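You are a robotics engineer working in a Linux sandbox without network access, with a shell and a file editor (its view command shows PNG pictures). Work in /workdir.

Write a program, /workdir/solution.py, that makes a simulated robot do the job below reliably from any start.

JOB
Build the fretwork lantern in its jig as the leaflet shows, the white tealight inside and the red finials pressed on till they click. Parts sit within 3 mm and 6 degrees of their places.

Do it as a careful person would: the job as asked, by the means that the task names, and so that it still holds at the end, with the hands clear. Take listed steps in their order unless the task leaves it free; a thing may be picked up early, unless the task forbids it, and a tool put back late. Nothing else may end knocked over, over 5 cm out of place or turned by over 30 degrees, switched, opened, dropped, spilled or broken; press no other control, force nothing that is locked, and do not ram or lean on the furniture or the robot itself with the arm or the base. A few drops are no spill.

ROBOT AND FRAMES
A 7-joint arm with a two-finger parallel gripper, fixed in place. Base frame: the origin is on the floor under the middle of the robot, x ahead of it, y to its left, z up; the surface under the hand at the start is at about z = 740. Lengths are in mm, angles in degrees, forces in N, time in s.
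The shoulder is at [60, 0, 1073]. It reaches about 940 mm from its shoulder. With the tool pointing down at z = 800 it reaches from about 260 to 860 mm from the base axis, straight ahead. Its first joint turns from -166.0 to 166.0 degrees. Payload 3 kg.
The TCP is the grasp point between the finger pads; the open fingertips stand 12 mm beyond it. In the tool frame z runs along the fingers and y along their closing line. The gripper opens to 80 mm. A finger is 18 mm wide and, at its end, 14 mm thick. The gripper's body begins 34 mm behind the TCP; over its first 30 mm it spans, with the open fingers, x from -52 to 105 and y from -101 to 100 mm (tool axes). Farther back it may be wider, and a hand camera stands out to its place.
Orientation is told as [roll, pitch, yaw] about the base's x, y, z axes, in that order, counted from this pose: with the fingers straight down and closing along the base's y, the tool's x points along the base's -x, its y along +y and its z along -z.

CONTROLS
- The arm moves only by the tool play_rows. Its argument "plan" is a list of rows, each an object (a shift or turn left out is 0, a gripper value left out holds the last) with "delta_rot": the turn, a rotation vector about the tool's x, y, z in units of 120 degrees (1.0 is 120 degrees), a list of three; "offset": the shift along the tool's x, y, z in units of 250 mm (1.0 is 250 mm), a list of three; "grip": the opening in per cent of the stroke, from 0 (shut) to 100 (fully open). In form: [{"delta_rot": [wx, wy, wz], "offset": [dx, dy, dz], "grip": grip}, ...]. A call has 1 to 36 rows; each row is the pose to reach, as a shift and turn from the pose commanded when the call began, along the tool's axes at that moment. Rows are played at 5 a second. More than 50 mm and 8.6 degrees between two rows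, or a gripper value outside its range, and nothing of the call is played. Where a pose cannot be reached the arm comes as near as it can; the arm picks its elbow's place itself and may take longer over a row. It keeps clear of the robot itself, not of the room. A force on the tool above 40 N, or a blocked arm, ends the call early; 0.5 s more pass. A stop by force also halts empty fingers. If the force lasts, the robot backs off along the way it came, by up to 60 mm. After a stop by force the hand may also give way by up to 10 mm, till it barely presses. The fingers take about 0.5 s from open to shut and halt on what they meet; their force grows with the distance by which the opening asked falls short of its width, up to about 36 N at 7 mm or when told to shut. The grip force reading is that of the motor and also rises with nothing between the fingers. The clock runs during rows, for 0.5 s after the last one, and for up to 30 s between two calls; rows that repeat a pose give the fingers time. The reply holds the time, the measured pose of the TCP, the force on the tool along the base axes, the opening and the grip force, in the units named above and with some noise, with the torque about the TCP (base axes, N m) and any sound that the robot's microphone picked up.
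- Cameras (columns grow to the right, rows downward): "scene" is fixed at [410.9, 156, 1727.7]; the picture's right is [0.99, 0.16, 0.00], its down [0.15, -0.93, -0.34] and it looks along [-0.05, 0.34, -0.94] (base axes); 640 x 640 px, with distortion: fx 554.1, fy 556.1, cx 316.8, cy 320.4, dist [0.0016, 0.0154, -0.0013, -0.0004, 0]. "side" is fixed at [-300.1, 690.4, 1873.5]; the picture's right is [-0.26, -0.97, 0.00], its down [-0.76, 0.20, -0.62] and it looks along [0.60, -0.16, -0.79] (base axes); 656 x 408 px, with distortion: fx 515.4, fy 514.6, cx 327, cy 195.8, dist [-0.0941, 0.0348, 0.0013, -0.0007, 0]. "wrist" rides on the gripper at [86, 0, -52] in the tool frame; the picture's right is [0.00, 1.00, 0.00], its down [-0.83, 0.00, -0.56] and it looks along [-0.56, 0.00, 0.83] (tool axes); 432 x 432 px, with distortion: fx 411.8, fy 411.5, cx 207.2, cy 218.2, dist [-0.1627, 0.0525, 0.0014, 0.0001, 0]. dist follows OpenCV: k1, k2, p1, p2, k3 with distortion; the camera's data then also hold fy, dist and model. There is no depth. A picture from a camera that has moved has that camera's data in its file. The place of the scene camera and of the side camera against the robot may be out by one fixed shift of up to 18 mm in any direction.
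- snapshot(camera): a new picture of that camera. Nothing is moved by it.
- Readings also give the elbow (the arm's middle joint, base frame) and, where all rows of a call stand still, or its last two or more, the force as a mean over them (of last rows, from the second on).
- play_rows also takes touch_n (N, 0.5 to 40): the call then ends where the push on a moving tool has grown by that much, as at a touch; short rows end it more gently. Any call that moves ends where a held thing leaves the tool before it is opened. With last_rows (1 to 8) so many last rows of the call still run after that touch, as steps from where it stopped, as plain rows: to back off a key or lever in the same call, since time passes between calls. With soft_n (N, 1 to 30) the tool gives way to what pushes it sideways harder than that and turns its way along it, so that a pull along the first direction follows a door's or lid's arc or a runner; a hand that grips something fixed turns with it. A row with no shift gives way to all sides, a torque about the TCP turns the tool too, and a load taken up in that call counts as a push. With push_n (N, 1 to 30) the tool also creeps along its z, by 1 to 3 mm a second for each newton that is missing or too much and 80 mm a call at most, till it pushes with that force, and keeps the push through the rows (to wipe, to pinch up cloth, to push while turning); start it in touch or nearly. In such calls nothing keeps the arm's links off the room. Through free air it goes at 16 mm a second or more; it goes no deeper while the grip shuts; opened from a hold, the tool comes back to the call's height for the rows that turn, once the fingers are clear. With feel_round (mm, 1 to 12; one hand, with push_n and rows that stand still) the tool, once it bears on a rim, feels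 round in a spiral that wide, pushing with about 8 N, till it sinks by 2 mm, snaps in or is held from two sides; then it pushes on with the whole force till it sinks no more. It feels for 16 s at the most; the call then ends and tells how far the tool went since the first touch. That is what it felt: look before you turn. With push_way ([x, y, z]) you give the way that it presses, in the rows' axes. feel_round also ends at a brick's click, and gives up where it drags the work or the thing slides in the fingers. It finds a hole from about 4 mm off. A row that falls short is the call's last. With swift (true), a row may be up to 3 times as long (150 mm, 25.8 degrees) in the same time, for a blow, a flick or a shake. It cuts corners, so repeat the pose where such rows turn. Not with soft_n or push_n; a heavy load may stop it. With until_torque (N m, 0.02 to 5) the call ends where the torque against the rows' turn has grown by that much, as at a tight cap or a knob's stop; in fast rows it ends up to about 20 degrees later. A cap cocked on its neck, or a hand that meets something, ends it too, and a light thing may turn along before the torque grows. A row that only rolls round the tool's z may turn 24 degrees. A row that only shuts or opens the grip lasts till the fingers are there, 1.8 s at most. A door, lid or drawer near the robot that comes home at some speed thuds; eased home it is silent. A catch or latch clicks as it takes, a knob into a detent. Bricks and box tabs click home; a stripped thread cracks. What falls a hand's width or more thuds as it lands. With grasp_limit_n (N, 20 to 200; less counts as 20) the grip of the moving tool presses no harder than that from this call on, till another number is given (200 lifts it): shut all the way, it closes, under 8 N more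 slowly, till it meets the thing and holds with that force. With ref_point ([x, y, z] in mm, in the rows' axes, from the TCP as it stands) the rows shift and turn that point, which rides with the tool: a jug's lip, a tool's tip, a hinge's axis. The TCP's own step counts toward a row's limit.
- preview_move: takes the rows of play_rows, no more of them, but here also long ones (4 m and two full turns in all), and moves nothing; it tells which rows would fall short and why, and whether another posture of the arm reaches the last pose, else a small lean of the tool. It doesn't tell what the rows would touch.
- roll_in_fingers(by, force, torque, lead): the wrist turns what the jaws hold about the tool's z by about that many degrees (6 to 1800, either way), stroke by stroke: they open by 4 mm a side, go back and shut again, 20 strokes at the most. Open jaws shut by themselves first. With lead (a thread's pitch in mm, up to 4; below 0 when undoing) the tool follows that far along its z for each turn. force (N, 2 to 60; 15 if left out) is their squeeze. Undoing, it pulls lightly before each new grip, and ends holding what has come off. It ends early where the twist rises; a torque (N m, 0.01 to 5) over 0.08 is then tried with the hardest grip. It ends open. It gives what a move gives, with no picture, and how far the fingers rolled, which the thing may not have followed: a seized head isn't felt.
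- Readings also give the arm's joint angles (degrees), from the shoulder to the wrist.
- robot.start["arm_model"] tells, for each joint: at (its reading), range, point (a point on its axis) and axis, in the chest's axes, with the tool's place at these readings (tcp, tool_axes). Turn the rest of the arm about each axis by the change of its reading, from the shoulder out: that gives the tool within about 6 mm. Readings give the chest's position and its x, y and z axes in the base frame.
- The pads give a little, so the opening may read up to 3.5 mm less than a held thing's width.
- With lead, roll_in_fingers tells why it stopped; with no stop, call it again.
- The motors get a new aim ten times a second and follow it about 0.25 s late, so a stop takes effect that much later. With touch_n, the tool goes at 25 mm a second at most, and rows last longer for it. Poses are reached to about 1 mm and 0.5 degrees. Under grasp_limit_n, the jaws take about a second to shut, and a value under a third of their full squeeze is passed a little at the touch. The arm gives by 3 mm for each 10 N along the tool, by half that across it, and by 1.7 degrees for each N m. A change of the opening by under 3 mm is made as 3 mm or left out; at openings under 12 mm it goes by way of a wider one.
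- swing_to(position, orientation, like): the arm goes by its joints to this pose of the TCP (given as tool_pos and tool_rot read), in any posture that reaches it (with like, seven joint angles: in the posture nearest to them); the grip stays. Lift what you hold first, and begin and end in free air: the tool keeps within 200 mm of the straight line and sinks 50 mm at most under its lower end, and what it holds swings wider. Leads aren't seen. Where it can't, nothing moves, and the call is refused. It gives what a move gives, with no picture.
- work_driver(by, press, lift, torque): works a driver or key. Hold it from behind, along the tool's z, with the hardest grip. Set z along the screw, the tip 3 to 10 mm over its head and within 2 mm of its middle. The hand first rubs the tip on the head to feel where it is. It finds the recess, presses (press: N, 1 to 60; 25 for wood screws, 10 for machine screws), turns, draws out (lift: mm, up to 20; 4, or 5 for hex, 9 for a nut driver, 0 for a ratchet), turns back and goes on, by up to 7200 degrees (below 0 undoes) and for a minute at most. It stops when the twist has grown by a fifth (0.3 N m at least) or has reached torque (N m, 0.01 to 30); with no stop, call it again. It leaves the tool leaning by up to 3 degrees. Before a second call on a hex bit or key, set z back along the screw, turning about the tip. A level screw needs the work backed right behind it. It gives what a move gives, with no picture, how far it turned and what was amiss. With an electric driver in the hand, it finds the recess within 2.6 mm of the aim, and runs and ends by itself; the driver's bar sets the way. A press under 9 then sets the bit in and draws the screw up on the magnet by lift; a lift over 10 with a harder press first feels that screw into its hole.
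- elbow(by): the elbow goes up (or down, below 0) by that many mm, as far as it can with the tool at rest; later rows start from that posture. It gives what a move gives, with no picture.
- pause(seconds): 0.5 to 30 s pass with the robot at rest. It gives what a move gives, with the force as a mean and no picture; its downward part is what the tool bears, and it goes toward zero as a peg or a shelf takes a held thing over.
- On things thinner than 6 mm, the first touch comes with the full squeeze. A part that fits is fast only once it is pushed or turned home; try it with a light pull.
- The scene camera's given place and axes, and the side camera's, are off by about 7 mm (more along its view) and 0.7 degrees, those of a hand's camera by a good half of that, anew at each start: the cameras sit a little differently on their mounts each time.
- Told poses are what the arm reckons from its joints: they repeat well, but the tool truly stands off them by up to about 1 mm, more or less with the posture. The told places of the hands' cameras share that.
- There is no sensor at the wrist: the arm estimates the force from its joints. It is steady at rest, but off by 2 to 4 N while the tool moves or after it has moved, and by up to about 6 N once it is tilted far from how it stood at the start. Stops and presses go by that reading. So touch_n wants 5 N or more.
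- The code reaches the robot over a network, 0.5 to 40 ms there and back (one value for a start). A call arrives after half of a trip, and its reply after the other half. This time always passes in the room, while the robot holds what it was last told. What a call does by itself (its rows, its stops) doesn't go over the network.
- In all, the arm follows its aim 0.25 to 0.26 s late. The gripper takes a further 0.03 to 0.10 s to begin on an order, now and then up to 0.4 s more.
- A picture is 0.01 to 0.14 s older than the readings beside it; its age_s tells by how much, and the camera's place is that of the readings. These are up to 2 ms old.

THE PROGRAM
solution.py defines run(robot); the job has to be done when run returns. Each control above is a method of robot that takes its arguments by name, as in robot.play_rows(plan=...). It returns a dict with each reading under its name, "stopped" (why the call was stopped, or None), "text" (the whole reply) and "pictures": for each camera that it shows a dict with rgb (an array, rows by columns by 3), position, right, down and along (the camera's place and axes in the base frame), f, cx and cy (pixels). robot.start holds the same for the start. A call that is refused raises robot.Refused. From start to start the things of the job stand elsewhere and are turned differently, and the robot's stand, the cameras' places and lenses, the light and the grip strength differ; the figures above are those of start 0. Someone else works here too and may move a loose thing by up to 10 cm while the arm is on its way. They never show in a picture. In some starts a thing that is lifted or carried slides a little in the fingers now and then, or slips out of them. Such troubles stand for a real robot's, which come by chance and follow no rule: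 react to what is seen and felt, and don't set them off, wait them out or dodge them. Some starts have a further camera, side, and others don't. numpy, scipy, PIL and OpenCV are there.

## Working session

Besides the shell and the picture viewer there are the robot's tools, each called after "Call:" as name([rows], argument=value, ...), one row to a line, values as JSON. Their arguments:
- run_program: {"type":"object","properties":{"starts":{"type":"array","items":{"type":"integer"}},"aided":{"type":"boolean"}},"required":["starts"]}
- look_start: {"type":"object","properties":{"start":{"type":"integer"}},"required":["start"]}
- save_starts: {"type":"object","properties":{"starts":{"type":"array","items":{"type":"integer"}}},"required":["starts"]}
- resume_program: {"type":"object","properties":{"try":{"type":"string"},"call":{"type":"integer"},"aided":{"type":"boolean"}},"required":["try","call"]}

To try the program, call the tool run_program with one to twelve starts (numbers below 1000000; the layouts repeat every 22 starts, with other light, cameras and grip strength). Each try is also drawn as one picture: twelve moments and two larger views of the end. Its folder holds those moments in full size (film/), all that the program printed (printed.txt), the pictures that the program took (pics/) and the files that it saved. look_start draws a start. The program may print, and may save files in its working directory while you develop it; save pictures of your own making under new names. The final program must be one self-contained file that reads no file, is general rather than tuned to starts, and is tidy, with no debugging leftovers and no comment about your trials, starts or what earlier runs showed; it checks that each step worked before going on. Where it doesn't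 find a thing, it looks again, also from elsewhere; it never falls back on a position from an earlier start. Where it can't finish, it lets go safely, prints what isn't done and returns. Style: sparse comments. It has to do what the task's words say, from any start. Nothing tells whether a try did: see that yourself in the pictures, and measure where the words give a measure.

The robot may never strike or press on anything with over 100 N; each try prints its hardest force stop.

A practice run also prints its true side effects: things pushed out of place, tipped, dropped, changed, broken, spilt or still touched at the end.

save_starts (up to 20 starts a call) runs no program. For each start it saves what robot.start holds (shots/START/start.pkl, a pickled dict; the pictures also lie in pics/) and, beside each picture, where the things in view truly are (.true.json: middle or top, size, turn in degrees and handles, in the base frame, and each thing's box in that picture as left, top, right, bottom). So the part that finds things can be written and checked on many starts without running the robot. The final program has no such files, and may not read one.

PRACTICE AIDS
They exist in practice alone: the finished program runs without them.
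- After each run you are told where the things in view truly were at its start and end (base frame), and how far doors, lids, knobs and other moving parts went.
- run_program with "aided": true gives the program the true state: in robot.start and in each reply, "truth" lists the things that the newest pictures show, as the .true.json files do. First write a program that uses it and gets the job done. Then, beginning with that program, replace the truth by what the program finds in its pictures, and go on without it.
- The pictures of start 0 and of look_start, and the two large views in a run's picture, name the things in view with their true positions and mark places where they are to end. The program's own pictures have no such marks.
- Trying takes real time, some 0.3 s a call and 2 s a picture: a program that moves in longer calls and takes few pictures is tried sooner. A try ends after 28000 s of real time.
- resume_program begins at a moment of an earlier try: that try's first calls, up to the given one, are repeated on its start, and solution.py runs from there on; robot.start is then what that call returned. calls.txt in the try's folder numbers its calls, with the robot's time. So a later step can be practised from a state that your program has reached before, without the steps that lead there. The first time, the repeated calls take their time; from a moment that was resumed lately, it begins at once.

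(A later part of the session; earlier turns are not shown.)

View /workdir/w/m0.png

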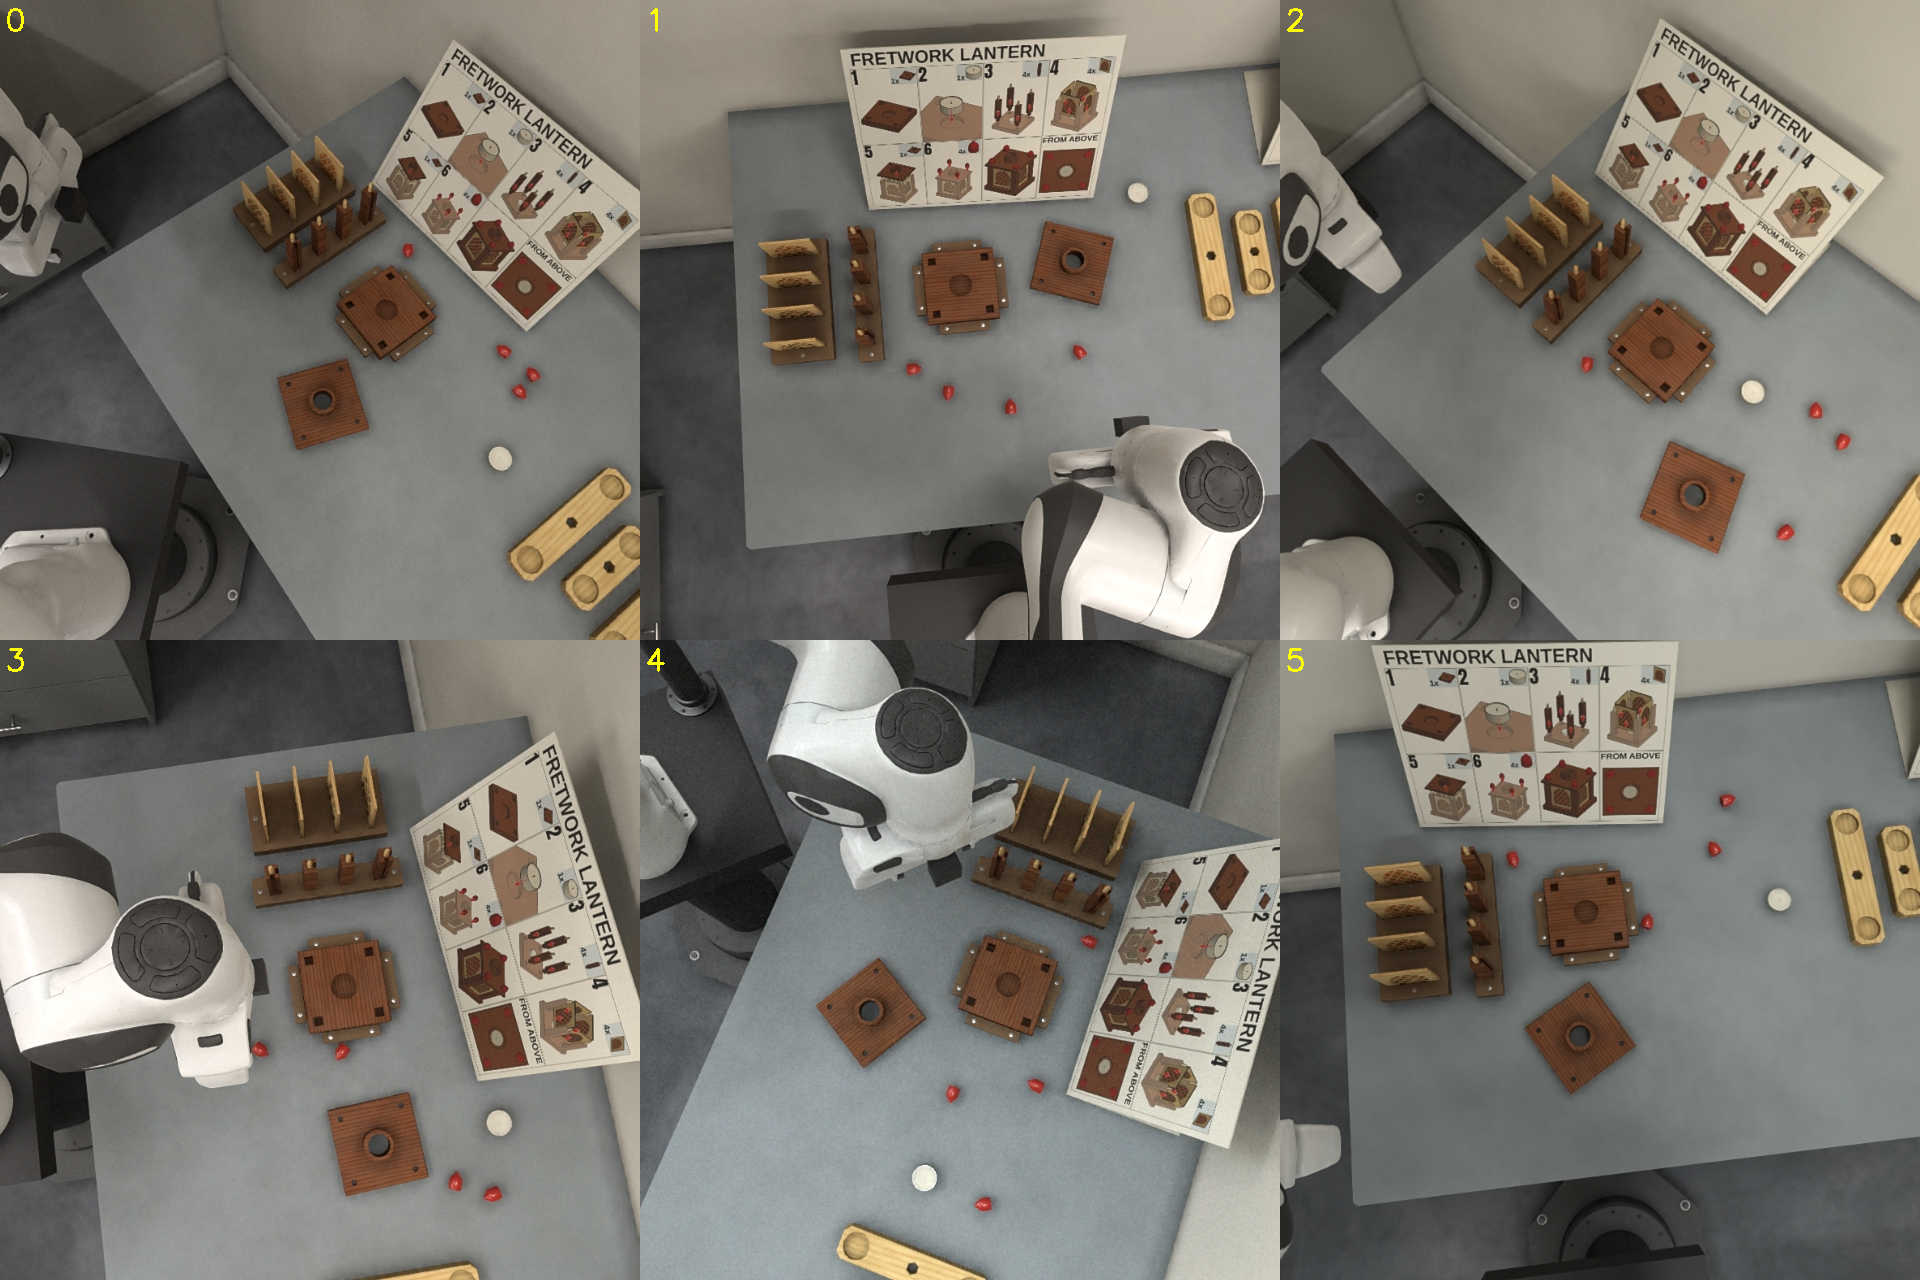

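View /workdir/w/m1.png

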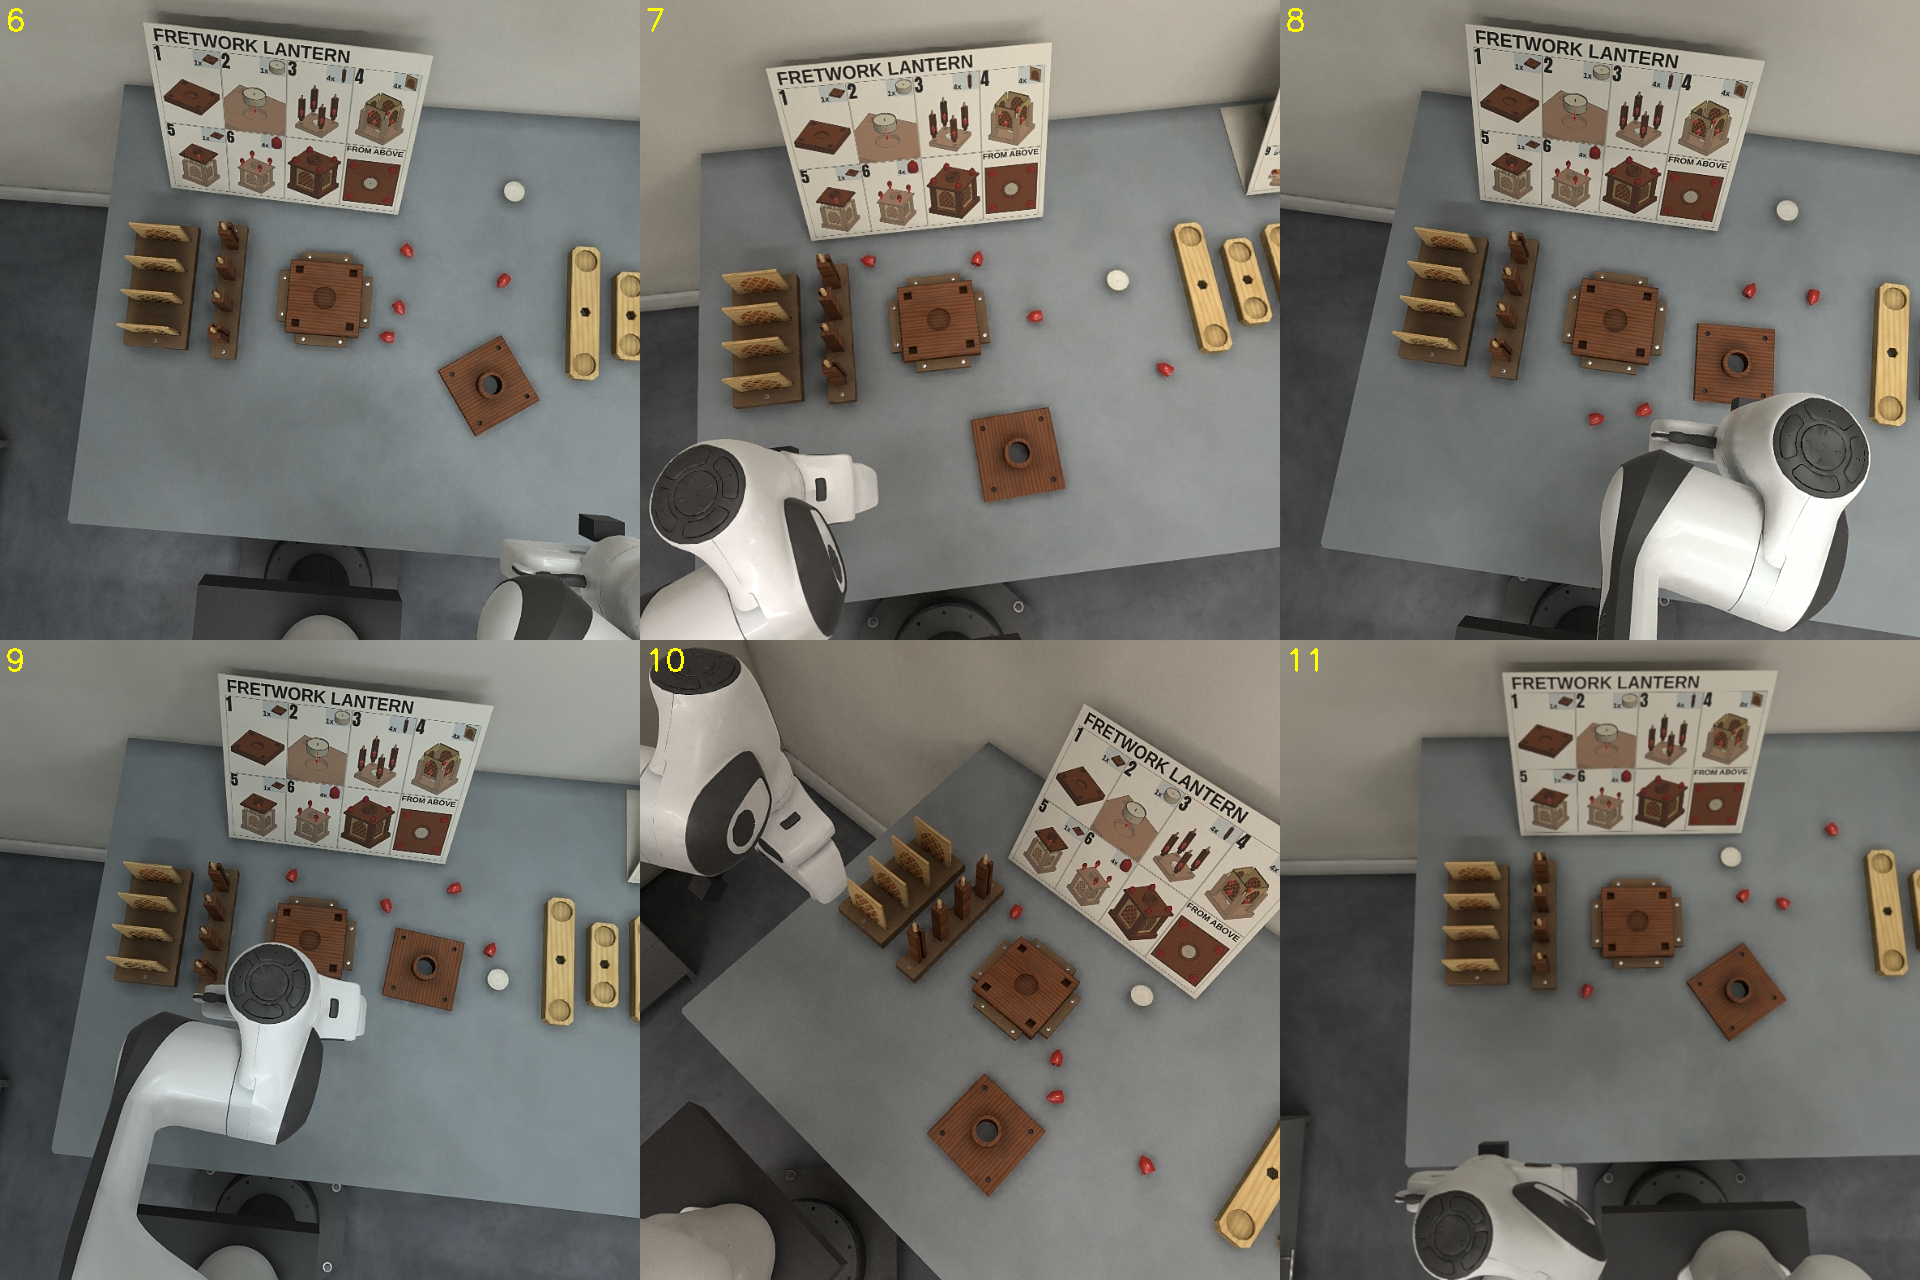

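```bash
cd /workdir; cat > w/lay.py <<'E'
import json,pickle,numpy as np,glob
def truth(s):
    out={}
    for f in glob.glob(f'shots/{s}/pics/*.true.json'):
        for x in json.load(open(f))['things']:
            out[(x['name'],tuple(x['centre']))]=x
    return list(out.values())
if __name__=='__main__':
  names=set()
  for s in range(22):
    t=truth(s)
    posts=[x for x in t if x['name']=='grooved post']
    pan=[x for x in t if x['name']=='fretwork panel']
    a=np.radians(pan[0]['yaw']+90); R=np.array([[np.cos(a),-np.sin(a)],[np.sin(a),np.cos(a)]])
    c=np.mean([x['centre'][:2] for x in posts],0)+R@[0,-170]
    print('--',s,'base',c.round(),'r',np.hypot(*c).round(),'yaw',np.degrees(a),len(posts),len(pan),[ (round(float((R.T@(x['centre'][:2]-c))[0])),x['yaw']-np.degrees(a).round().item()) for x in posts])
    for x in t:
        names.add(x['name'])
        if x['name'] in('red finial','white tealight','lantern roof','leaflet','lantern base'):
            print('    ',x['name'][-7:],(R.T@(x['centre'][:2]-c)).round(),'yaw',round((x['yaw']-np.degrees(a)+180)%360-180),'tilt',x['tilt'],'r',np.hypot(*x['centre'][:2]).round(),end=';')
    print()
  print(names)
E
python3 w/lay.py
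```

```text
-- 0 base [477. 534.] r 716.0 yaw 45.0 4 4 [(-83, -90.0), (-28, 0.0), (28, 0.0), (83, -90.0)]
     ealight [ -13. -319.] yaw 27 tilt 0 r 756.0;     rn roof [-195.  -66.] yaw 160 tilt 0 r 520.0;      finial [112.  71.] yaw -136 tilt 90 r 834.0;      finial [  95. -258.] yaw -84 tilt 90 r 839.0;      finial [ 123. -184.] yaw 97 tilt 90 r 850.0;      finial [ 135. -245.] yaw 71 tilt 90 r 874.0;
-- 1 base [665.  40.] r 666.0 yaw 0.0 4 4 [(-84, -90.0), (-28, 0.0), (28, 0.0), (84, -90.0)]
     ealight [ 143. -346.] yaw 159 tilt 0 r 864.0;     rn roof [  25. -209.] yaw -110 tilt 0 r 710.0;      finial [-141.   97.] yaw -105 tilt 90 r 542.0;      finial [-190.   41.] yaw 159 tilt 90 r 482.0;      finial [-223.  -67.] yaw 1 tilt 90 r 443.0;      finial [-138. -199.] yaw 42 tilt 90 r 550.0;     rn base [0. 0.] yaw -90 tilt 0 r 666.0;
-- 2 base [ 665. -110.] r 674.0 yaw 0.0 4 4 [(-84, -90.0), (-28, 0.0), (28, 0.0), (84, -90.0)]
     ealight [  46. -160.] yaw 115 tilt 0 r 761.0;     rn roof [-148. -193.] yaw 109 tilt 0 r 599.0;      finial [-107.   75.] yaw -146 tilt 90 r 559.0;      finial [  95. -256.] yaw 37 tilt 90 r 844.0;      finial [ -96. -332.] yaw 141 tilt 90 r 721.0;      finial [  79. -319.] yaw -165 tilt 90 r 859.0;
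-- 3 base [665.  90.] r 671.0 yaw 0.0 4 4 [(-84, -90.0), (-28, 0.0), (28, 0.0), (84, -90.0)]
     ealight [ 202. -243.] yaw -66 tilt 0 r 880.0;     rn roof [  13. -245.] yaw -176 tilt 0 r 695.0;      finial [ 122. -317.] yaw 71 tilt 90 r 819.0;      finial [-143.  -79.] yaw -43 tilt 90 r 522.0;      finial [ 172. -346.] yaw -172 tilt 90 r 875.0;      finial [ -20. -101.] yaw -148 tilt 90 r 645.0;     rn base [0. 0.] yaw -90 tilt 0 r 671.0;
-- 4 base [548. 463.] r 718.0 yaw 45.0 4 4 [(-84, -90.0), (-28, 0.0), (28, 0.0), (84, -90.0)]
     ealight [ -20. -333.] yaw -120 tilt 0 r 798.0;     rn roof [-197. -122.] yaw 59 tilt 0 r 549.0;      finial [ -24. -198.] yaw -95 tilt 90 r 737.0;      finial [102. 119.] yaw 165 tilt 90 r 819.0;      finial [  96. -137.] yaw 168 tilt 90 r 835.0;      finial [  80. -339.] yaw -155 tilt 90 r 889.0;     rn base [-0. -0.] yaw -90 tilt 0 r 717.0;     leaflet [243.  78.] yaw -89 tilt 0 r 958.0;
-- 5 base [715. -10.] r 715.0 yaw 0.0 4 4 [(-84, -90.0), (-28, 0.0), (28, 0.0), (84, -90.0)]
     ealight [ -16. -324.] yaw -98 tilt 0 r 775.0;     rn roof [-203.   33.] yaw 29 tilt 0 r 513.0;      finial [  89. -230.] yaw 24 tilt 90 r 839.0;      finial [107. 112.] yaw 177 tilt 90 r 828.0;      finial [ -25. -101.] yaw -10 tilt 90 r 699.0;      finial [ 174. -269.] yaw -57 tilt 90 r 932.0;
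-- 6 base [665.  40.] r 666.0 yaw 0.0 4 4 [(-84, -90.0), (-28, 0.0), (28, 0.0), (84, -90.0)]
     ealight [ 223. -330.] yaw -87 tilt 0 r 934.0;     rn roof [-130. -299.] yaw -57 tilt 0 r 594.0;      finial [  98. -144.] yaw -139 tilt 90 r 770.0;      finial [  -7. -135.] yaw -161 tilt 90 r 665.0;      finial [  56. -317.] yaw 145 tilt 90 r 772.0;      finial [ -59. -115.] yaw 91 tilt 90 r 611.0;
-- 7 base [665. -60.] r 668.0 yaw 0.0 4 4 [(-84, -90.0), (-28, 0.0), (28, 0.0), (84, -90.0)]
     ealight [  37. -318.] yaw 68 tilt 0 r 797.0;     rn roof [-235. -102.] yaw 3 tilt 0 r 460.0;      finial [ -10. -164.] yaw 65 tilt 90 r 692.0;      finial [125. 112.] yaw 34 tilt 90 r 792.0;      finial [-126. -366.] yaw 59 tilt 90 r 687.0;      finial [108. -81.] yaw -12 tilt 90 r 786.0;     rn base [0. 0.] yaw -90 tilt 0 r 668.0;
-- 8 base [665.  40.] r 666.0 yaw 0.0 4 4 [(-84, -90.0), (-28, 0.0), (28, 0.0), (84, -90.0)]
     ealight [ 236. -271.] yaw 4 tilt 0 r 930.0;     rn roof [ -44. -207.] yaw -87 tilt 0 r 643.0;      finial [  87. -221.] yaw -21 tilt 90 r 773.0;      finial [-164.    8.] yaw -91 tilt 90 r 503.0;      finial [  87. -327.] yaw 175 tilt 90 r 805.0;      finial [-140.  -64.] yaw 127 tilt 90 r 526.0;     rn base [0. 0.] yaw -90 tilt 0 r 666.0;
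-- 9 base [665. -60.] r 668.0 yaw 0.0 4 4 [(-84, -90.0), (-28, 0.0), (28, 0.0), (84, -90.0)]
     ealight [ -37. -350.] yaw 151 tilt 0 r 750.0;     rn roof [ -29. -215.] yaw -7 tilt 0 r 693.0;      finial [ 129. -260.] yaw 107 tilt 90 r 856.0;      finial [125.  46.] yaw -8 tilt 90 r 790.0;      finial [  81. -137.] yaw -164 tilt 90 r 772.0;      finial [  20. -336.] yaw -16 tilt 90 r 791.0;     rn base [0. 0.] yaw -90 tilt 0 r 668.0;
-- 10 base [665. -60.] r 668.0 yaw 0.0 4 4 [(-84, -90.0), (-28, 0.0), (28, 0.0), (84, -90.0)]
     ealight [ 117. -157.] yaw 121 tilt 0 r 812.0;     rn roof [-227. -106.] yaw 178 tilt 0 r 468.0;      finial [ -61. -115.] yaw 29 tilt 90 r 629.0;      finial [ 99. 104.] yaw 178 tilt 90 r 765.0;      finial [-102. -315.] yaw 77 tilt 90 r 676.0;      finial [-114. -151.] yaw 137 tilt 90 r 590.0;
-- 11 base [665. 140.] r 680.0 yaw 0.0 4 4 [(-84, -90.0), (-28, 0.0), (28, 0.0), (84, -90.0)]
     ealight [ 121. -180.] yaw 177 tilt 0 r 787.0;     rn roof [-130. -176.] yaw 123 tilt 0 r 536.0;      finial [-126.   96.] yaw 150 tilt 90 r 588.0;      finial [  33. -271.] yaw 62 tilt 90 r 710.0;      finial [ 173. -379.] yaw -148 tilt 90 r 871.0;      finial [  49. -201.] yaw -40 tilt 90 r 717.0;
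-- 12 base [665. -10.] r 665.0 yaw 0.0 4 4 [(-84, -90.0), (-28, 0.0), (28, 0.0), (84, -90.0)]
     ealight [ -29. -333.] yaw 43 tilt 0 r 723.0;     rn roof [-176. -119.] yaw 29 tilt 0 r 506.0;      finial [-123.   41.] yaw -147 tilt 90 r 543.0;      finial [  88. -113.] yaw 35 tilt 90 r 763.0;      finial [  96. -229.] yaw 140 tilt 90 r 798.0;      finial [ 232. -265.] yaw -90 tilt 90 r 938.0;
-- 13 base [665.  40.] r 666.0 yaw 0.0 4 4 [(-84, -90.0), (-28, 0.0), (28, 0.0), (84, -90.0)]
     ealight [  87. -194.] yaw 0 tilt 0 r 768.0;     rn roof [ -67. -221.] yaw 126 tilt 0 r 625.0;      finial [-101.  -92.] yaw 136 tilt 90 r 566.0;      finial [  59. -269.] yaw 15 tilt 90 r 759.0;      finial [ 220. -212.] yaw 146 tilt 90 r 902.0;      finial [ 121. -271.] yaw -173 tilt 90 r 819.0;
-- 14 base [665. -10.] r 665.0 yaw 0.0 4 4 [(-84, -90.0), (-28, 0.0), (28, 0.0), (84, -90.0)]
     ealight [ -11. -191.] yaw 60 tilt 0 r 684.0;     rn roof [-155. -204.] yaw 60 tilt 0 r 553.0;      finial [ 145. -404.] yaw 155 tilt 90 r 910.0;      finial [ 225. -125.] yaw -96 tilt 90 r 900.0;      finial [-132.   74.] yaw -172 tilt 90 r 537.0;      finial [ 155. -288.] yaw 112 tilt 90 r 872.0;     rn base [0. 0.] yaw -90 tilt 0 r 665.0;
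-- 15 base [665. -10.] r 665.0 yaw 0.0 4 4 [(-84, -90.0), (-28, 0.0), (28, 0.0), (84, -90.0)]
     ealight [  17. -169.] yaw 43 tilt 0 r 705.0;     rn roof [-182. -137.] yaw 171 tilt 0 r 505.0;      finial [145. 231.] yaw -119 tilt 90 r 840.0;      finial [ 138. -178.] yaw 99 tilt 90 r 825.0;      finial [ -16. -307.] yaw 28 tilt 90 r 722.0;      finial [ -88. -241.] yaw -111 tilt 90 r 629.0;     rn base [0. 0.] yaw -90 tilt 0 r 665.0;
-- 16 base [665.  90.] r 671.0 yaw 0.0 4 4 [(-84, -90.0), (-28, 0.0), (28, 0.0), (84, -90.0)]
     ealight [-129.  -82.] yaw 157 tilt 0 r 536.0;     rn roof [ -92. -211.] yaw 22 tilt 0 r 586.0;      finial [ 113. -330.] yaw 73 tilt 90 r 814.0;      finial [137. -10.] yaw 168 tilt 90 r 806.0;      finial [  27. -128.] yaw 135 tilt 90 r 693.0;      finial [  74. -127.] yaw 123 tilt 90 r 740.0;
-- 17 base [665.  40.] r 666.0 yaw 0.0 4 4 [(-84, -90.0), (-28, 0.0), (28, 0.0), (84, -90.0)]
     ealight [ -34. -343.] yaw -126 tilt 0 r 700.0;     rn roof [-192.  -72.] yaw -163 tilt 0 r 474.0;      finial [ -12. -163.] yaw 36 tilt 90 r 664.0;      finial [129. -52.] yaw 38 tilt 90 r 794.0;      finial [ 124. -203.] yaw 76 tilt 90 r 806.0;      finial [ 212. -319.] yaw -34 tilt 90 r 920.0;     rn base [0. 0.] yaw -90 tilt 0 r 666.0;
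-- 18 base [665. -60.] r 668.0 yaw 0.0 4 4 [(-84, -90.0), (-28, 0.0), (28, 0.0), (84, -90.0)]
     ealight [ 133. -117.] yaw 65 tilt 0 r 817.0;     rn roof [-253. -163.] yaw -176 tilt 0 r 468.0;      finial [ 132. -395.] yaw -17 tilt 90 r 918.0;      finial [ -17. -293.] yaw -58 tilt 90 r 738.0;      finial [ -29. -162.] yaw -108 tilt 90 r 674.0;      finial [  58. -364.] yaw -146 tilt 90 r 838.0;
-- 19 base [477. 534.] r 716.0 yaw 45.0 4 4 [(-83, -90.0), (-28, 0.0), (28, 0.0), (83, -90.0)]
     ealight [ 109. -202.] yaw 167 tilt 0 r 840.0;     rn roof [-184.  -69.] yaw 48 tilt 0 r 532.0;      finial [  55. -126.] yaw 129 tilt 90 r 775.0;      finial [124. 109.] yaw -35 tilt 90 r 852.0;      finial [108. -47.] yaw 48 tilt 90 r 823.0;      finial [-112. -266.] yaw -169 tilt 90 r 644.0;
-- 20 base [548. 463.] r 718.0 yaw 45.0 4 4 [(-84, -90.0), (-28, 0.0), (28, 0.0), (84, -90.0)]
     ealight [ 145. -294.] yaw 114 tilt 0 r 930.0;     rn roof [-137. -212.] yaw 167 tilt 0 r 639.0;      finial [-181.   11.] yaw 6 tilt 90 r 536.0;      finial [103. -95.] yaw 100 tilt 90 r 833.0;      finial [  20. -157.] yaw -103 tilt 90 r 767.0;      finial [-123.  -33.] yaw -13 tilt 90 r 600.0;     rn base [-0. -0.] yaw -90 tilt 0 r 717.0;
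-- 21 base [ 428. -513.] r 668.0 yaw -45.0 4 4 [(-84, -90.0), (-28, 0.0), (28, 0.0), (84, -90.0)]
     ealight [ -89. -114.] yaw -165 tilt 0 r 601.0;     rn roof [  53. -188.] yaw -79 tilt 0 r 759.0;      finial [ -27. -390.] yaw 63 tilt 90 r 780.0;      finial [ -57. -234.] yaw 57 tilt 90 r 676.0;      finial [-166. -182.] yaw -177 tilt 90 r 555.0;      finial [  85. -337.] yaw 101 tilt 90 r 849.0;     rn base [ 0. -0.] yaw -90 tilt 0 r 668.0;     leaflet [253.  78.] yaw -93 tilt 0 r 919.0;
{'white tealight', 'red finial', 'fretwork panel', 'leaflet', 'lantern roof', 'grooved post', 'lantern base'}
```

View /workdir/w/m2.png

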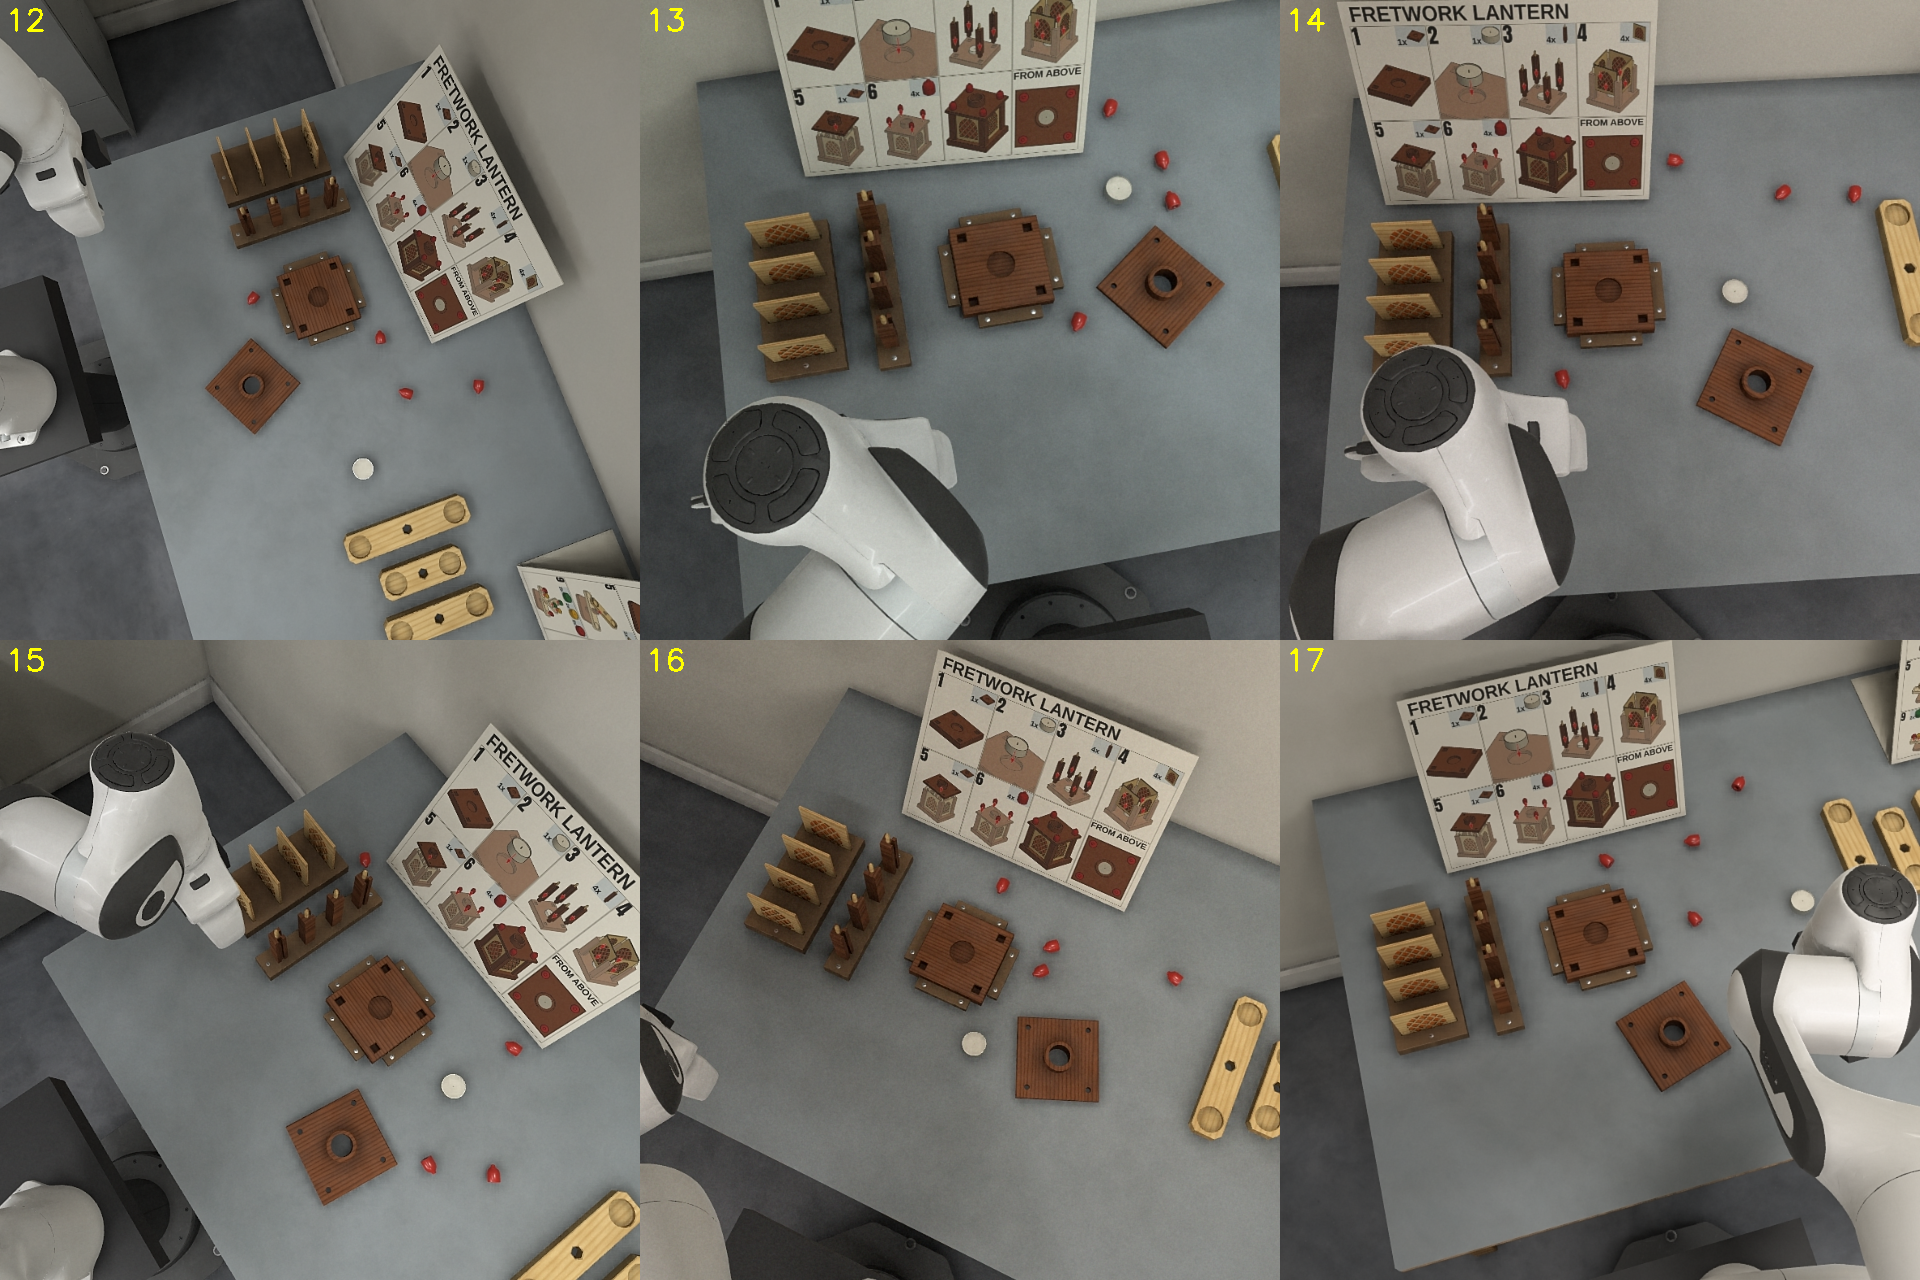

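View /workdir/w/m3.png

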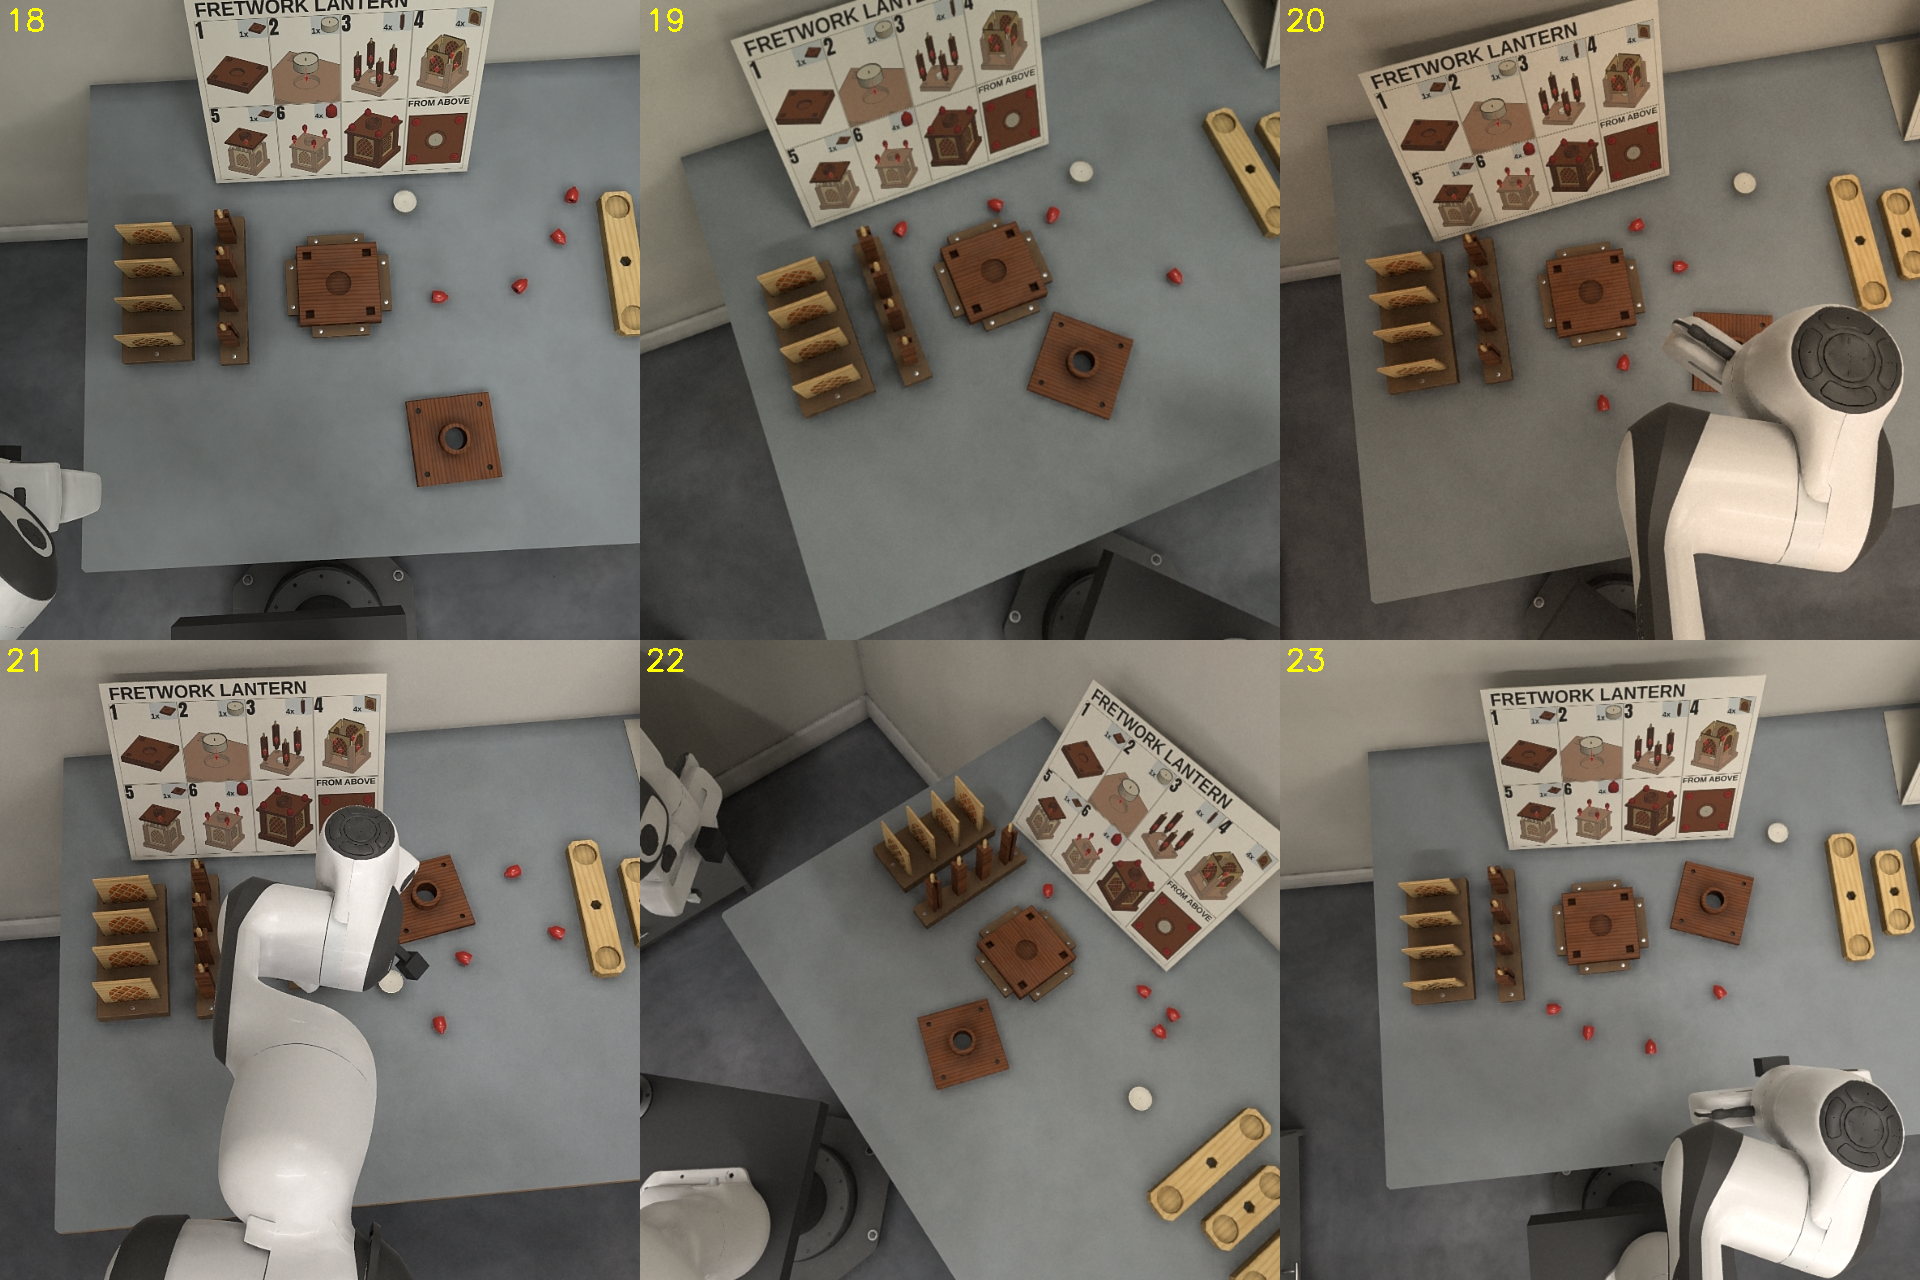

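```bash
cd /workdir; mkdir -p dev; cat > dev/lib0.py <<'E'
import numpy as np, cv2, pickle, time
from scipy.spatial.transform import Rotation as Rot
R0=np.diag([-1.,1,-1])
def rpy(r,p,y): return Rot.from_euler('xyz',[r,p,y],degrees=True).as_matrix()@R0
def Rz(a): return Rot.from_euler('z',a,degrees=True).as_matrix()
def Ry(a): return Rot.from_euler('y',a,degrees=True).as_matrix()
def Rx(a): return Rot.from_euler('x',a,degrees=True).as_matrix()
CAMP=np.array([86,0,-52.]); CAMA=np.array([-0.5628,0,0.8266])
class Arm:
    def __init__(s,robot):
        s.r=robot; s.log=[]; s.take(robot.start); s.cp,s.cR=s.p.copy(),s.R.copy(); s.g=100
    def take(s,rep):
        s.rep=rep; s.p=np.array(rep['tool_pos'],float); s.R=rpy(*rep['tool_rot'])
    def go(s,p=None,R=None,grip=None,v=40,w=8,hold=0,show=True,**kw):
        p=s.cp if p is None else np.array(p,float); R=s.cR if R is None else R
        while True:
            d=s.cR.T@(p-s.cp); rv=Rot.from_matrix(s.cR.T@R).as_rotvec(degrees=True)
            n=max(1,int(np.ceil(max(np.linalg.norm(d)/v,np.linalg.norm(rv)/w))))
            m=min(n,36-hold)
            rows=[dict(offset=(d*i/n/250).tolist(),delta_rot=(rv*i/n/120).tolist()) for i in list(range(1,m+1))+[m]*hold]
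            if grip is not None:
                for r in rows: r['grip']=grip/0.8
            t=time.time()
            rep=s.r.play_rows(plan=rows,**kw); s.take(rep)
            s.cp=s.cp+s.cR@d*m/n; s.cR=s.cR@Rot.from_rotvec(rv*m/n,degrees=True).as_matrix()
            if show: print('go',np.round(p,1),'err',(s.p-s.cp).round(2),Rot.from_matrix(s.R@s.cR.T).as_rotvec(degrees=True).round(2),'F',rep['contact_force'],'T',rep['wrist_torque'],'w',rep['width'],rep['grasp_force'],'q',rep['joint angles'],'t',rep['clock'],rep['stopped'],list(rep.get('pictures',{})),round(time.time()-t,1))
            if rep['stopped']:
                print(rep['text']); s.cp,s.cR=s.p.copy(),s.R.copy(); return rep
            if m==n: return rep
    def snap(s,cam='wrist',tag=''):
        rep=s.r.snapshot(camera=cam); pic=rep['pictures'][cam]
        s.log.append(dict(tag=tag,cam=cam,pic=pic,rep={k:v for k,v in rep.items() if k!='pictures'}))
        return pic
    def look(s,target,R,dist,tag='',**kw):
        p=np.array(target,float)-R@(CAMP+CAMA*dist)
        s.go(p,R,hold=1,**kw); return s.snap(tag=tag)
    def save(s):
        pickle.dump(s.log,open('log.pkl','wb'))
E
cat > dev/e1.py <<'E'
def run(robot):
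    a=Arm(robot)
    print([m for m in dir(robot) if not m.startswith('_')])
    a.go([520,40,1020],rpy(0,0,0))
    print(a.rep['text']); print(a.rep.keys())
    a.snap('scene','hand'); a.snap('side','hand')
    a.look([665,40,762],rpy(0,0,0),260,'base')
    print(a.log[-1]['rep'])
    a.look([665,40,762],rpy(0,20,0),200,'base')
    a.look([615,-10,762],rpy(0,0,0),150,'sock')
    a.go([560,0,1000],rpy(0,0,0))
    a.look([690,-169,750],rpy(0,0,0),220,'roof')
    a.go([560,-100,950],rpy(0,0,0))
    a.look([527,-159,750],rpy(0,0,42),150,'fin')
    a.look([527,-159,750],rpy(0,-30,42),150,'fin')
    a.look([527,-159,750],rpy(0,-30,-48),150,'fin')
    a.look([527,-159,750],rpy(0,30,-48),150,'fin')
    a.go([500,0,1000],rpy(0,0,0))
    a.look([581,210,870],rpy(0,0,0),170,'post')
    a.look([581,210,840],rpy(0,-30,0),200,'post')
    a.go([500,210,1000],rpy(0,0,0))
    a.look([581,330,800],rpy(0,-30,0),230,'panel')
    a.go([560,210,1000],rpy(0,0,0))
    a.look([609,210,860],rpy(0,0,90),200,'post')
    a.look([720,210,860],rpy(0,0,90),200,'post')
    a.go([560,150,1050],rpy(0,0,0))
    a.look([900,200,900],rpy(0,-35,0),300,'leaf')
    a.look([900,0,900],rpy(0,-35,0),300,'leaf')
    a.save()
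E
cat dev/lib0.py dev/e1.py > solution.py
```

```text
(no output)
```

Call:
run_program(starts=[1], aided=true)

```text
start 1: the program ran to its end; ended at 44 s after 39 calls; force stops 0; side effects: none; picture: runs/003_start1/film.png
truly, at the start (base frame, mm): white tealight middle [808.0, -306.0, 748.0], turned 159.0 degrees; lantern roof middle [690.0, -169.0, 755.0], turned -110.0 degrees; grooved post middle [581.0, 210.0, 815.0], turned -90.0 degrees; fretwork panel middle [581.0, 330.0, 794.0], turned -90.0 degrees; grooved post middle [637.0, 210.0, 815.0], turned 0.0 degrees; fretwork panel middle [637.0, 330.0, 794.0], turned -90.0 degrees; grooved post middle [693.0, 210.0, 815.0], turned 0.0 degrees; fretwork panel middle [693.0, 330.0, 794.0], turned -90.0 degrees; grooved post middle [749.0, 210.0, 815.0], turned -90.0 degrees; fretwork panel middle [749.0, 330.0, 794.0], turned -90.0 degrees; red finial middle [524.0, 137.0, 750.0], turned -105.0 degrees; red finial middle [475.0, 81.0, 750.0], turned 159.0 degrees; red finial middle [442.0, -27.0, 750.0], turned 1.0 degrees; red finial middle [527.0, -159.0, 750.0], turned 42.0 degrees; lantern base middle [665.0, 40.0, 751.0], turned -90.0 degrees
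truly, at the end (base frame, mm): white tealight middle [808.0, -306.0, 748.0], turned 159.0 degrees; lantern roof middle [690.0, -169.0, 755.0], turned -110.0 degrees; grooved post middle [581.0, 210.0, 815.0], turned -90.0 degrees; fretwork panel middle [581.0, 330.0, 794.0], turned -90.0 degrees; grooved post middle [637.0, 210.0, 815.0], turned 0.0 degrees; fretwork panel middle [637.0, 330.0, 794.0], turned -90.0 degrees; grooved post middle [693.0, 210.0, 815.0], turned 0.0 degrees; fretwork panel middle [693.0, 330.0, 794.0], turned -90.0 degrees; grooved post middle [749.0, 210.0, 815.0], turned -90.0 degrees; fretwork panel middle [749.0, 330.0, 794.0], turned -90.0 degrees; red finial middle [524.0, 137.0, 750.0], turned -105.0 degrees; red finial middle [475.0, 81.0, 750.0], turned 159.0 degrees; red finial middle [442.0, -27.0, 750.0], turned 1.0 degrees; red finial middle [527.0, -159.0, 750.0], turned 42.0 degrees; leaflet middle [915.0, -18.0, 873.0], turned -92.0 degrees; lantern base middle [665.0, 40.0, 751.0], turned -90.0 degrees
] F [0.2, 0.6, 0.5] T [-0.15, 0.02, -0.02] w 80.0 0.1 q [-83.9, 31.0, 54.6, 145.3, 28.3, 9.2, -104.9] t 14.4 None [] 0.5
go [ 503.8 -133.3  813.1] err [-0.33 -0.13  0.26] [-0.15 -0.13  0.1 ] F [-0.6, 1.0, -0.2] T [-0.14, -0.05, 0.02] w 80.0 0.2 q [-10.1, 26.8, 12.0, 146.2, 64.2, -30.5, -18.4] t 17.5 None [] 0.8
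go [ 552.  -186.8  811.6] err [-0.7  -0.33  0.34] [-0.07 -0.07  0.2 ] F [0.8, 0.0, 3.0] T [-0.1, 0.15, 0.22] w 80.0 0.1 q [11.0, 42.2, -39.2, 107.0, 36.9, 74.2, -0.7] t 20.6 None [] 0.8
go [ 500.    0. 1000.] err [-0.6  0.2  0. ] [-0.2 -0.2 -0.1] F [-0.5, -0.4, -0.3] T [0.07, -0.04, -0.05] w 80.0 0.1 q [40.3, -17.0, -40.0, 144.3, -14.5, 49.6, 11.2] t 22.9 None [] 0.7
go [571.3 210.  958.5] err [-0.02 -1.2   0.48] [ 0.   0.1 -0.1] F [0.9, 0.7, -1.2] T [-0.06, 0.07, 0.16] w 80.0 0.1 q [53.7, 10.5, -32.1, 124.8, 7.7, 46.5, 16.9] t 25.6 None [] 0.7
go [501.3 210.  924.9] err [-0.34  0.3  -0.26] [ 0.09 -0.1  -0.25] F [0.5, 0.2, -0.9] T [-0.2, -0.1, 0.05] w 80.0 0.1 q [59.0, 1.1, -39.1, 147.6, -72.1, 9.8, 89.9] t 28.0 None [] 0.8
go [ 500.  210. 1000.] err [-0.9  0.2 -0.1] [ 0.1 -0.1 -0.2] F [2.3, -1.3, 0.8] T [0.04, 0.08, 0.17] w 80.0 0.0 q [70.5, -7.3, -44.6, 135.9, -6.7, 49.3, 30.7] t 29.4 None [] 0.4
go [474.3 330.  897.9] err [ 0.18 -0.2   0.41] [-0.   0.2  0.3] F [0.5, 1.9, -0.6] T [-0.24, 0.02, -0.18] w 80.0 0.1 q [84.9, 14.0, -48.3, 140.9, -53.2, 10.1, 90.5] t 31.0 None [] 0.4
go [ 560.  210. 1000.] err [ 0.   0.  -0.2] [0.3 0.  0.3] F [0.3, -1.4, 0.1] T [0.21, -0.02, 0.11] w 80.0 0.0 q [58.1, 4.5, -35.7, 125.1, 3.7, 51.2, 19.8] t 32.5 None [] 0.4
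go [609.  183.4 973.3] err [-0.1  -0.54  0.38] [-0.   0.1  0.2] F [-0.3, 0.9, 0.3] T [-0.11, 0.13, 0.16] w 80.0 0.0 q [47.5, 13.4, -30.2, 118.5, 8.7, 50.3, -77.8] t 35.6 None [] 0.8
go [720.  183.4 973.3] err [ 0.   -0.24 -0.72] [-0.1  0.1  0.1] F [-0.1, -0.5, -0.1] T [-0.06, 0.01, 0.14] w 80.0 0.0 q [37.3, 32.0, -26.5, 91.6, 15.7, 60.3, -83.7] t 37.0 None [] 0.4
go [ 560.  150. 1050.] err [-0.5  0.   0.3] [ 0.1 -0.3  0. ] F [1.2, 0.6, 0.8] T [-0.05, -0.03, 0.17] w 80.0 0.1 q [57.1, -4.3, -39.8, 125.7, -3.2, 57.3, 19.1] t 39.9 None [] 0.9
go [ 719.7  200.  1013. ] err [-0.33  0.   -0.42] [ 0.08  0.1  -0.04] F [-0.5, -0.7, -0.3] T [-0.1, -0.25, 0.14] w 80.0 0.0 q [55.5, 22.0, -39.2, 117.7, 5.0, 12.1, 18.0] t 41.6 None [] 0.5
go [ 719.7    0.  1013. ] err [-0.03 -0.3   0.18] [-0. -0.  0.] F [1.0, 1.0, -0.7] T [-0.25, 0.02, -0.05] w 80.0 0.2 q [22.4, 14.0, -20.7, 124.4, 20.4, 7.9, -15.6] t 43.5 None [] 0.6
```

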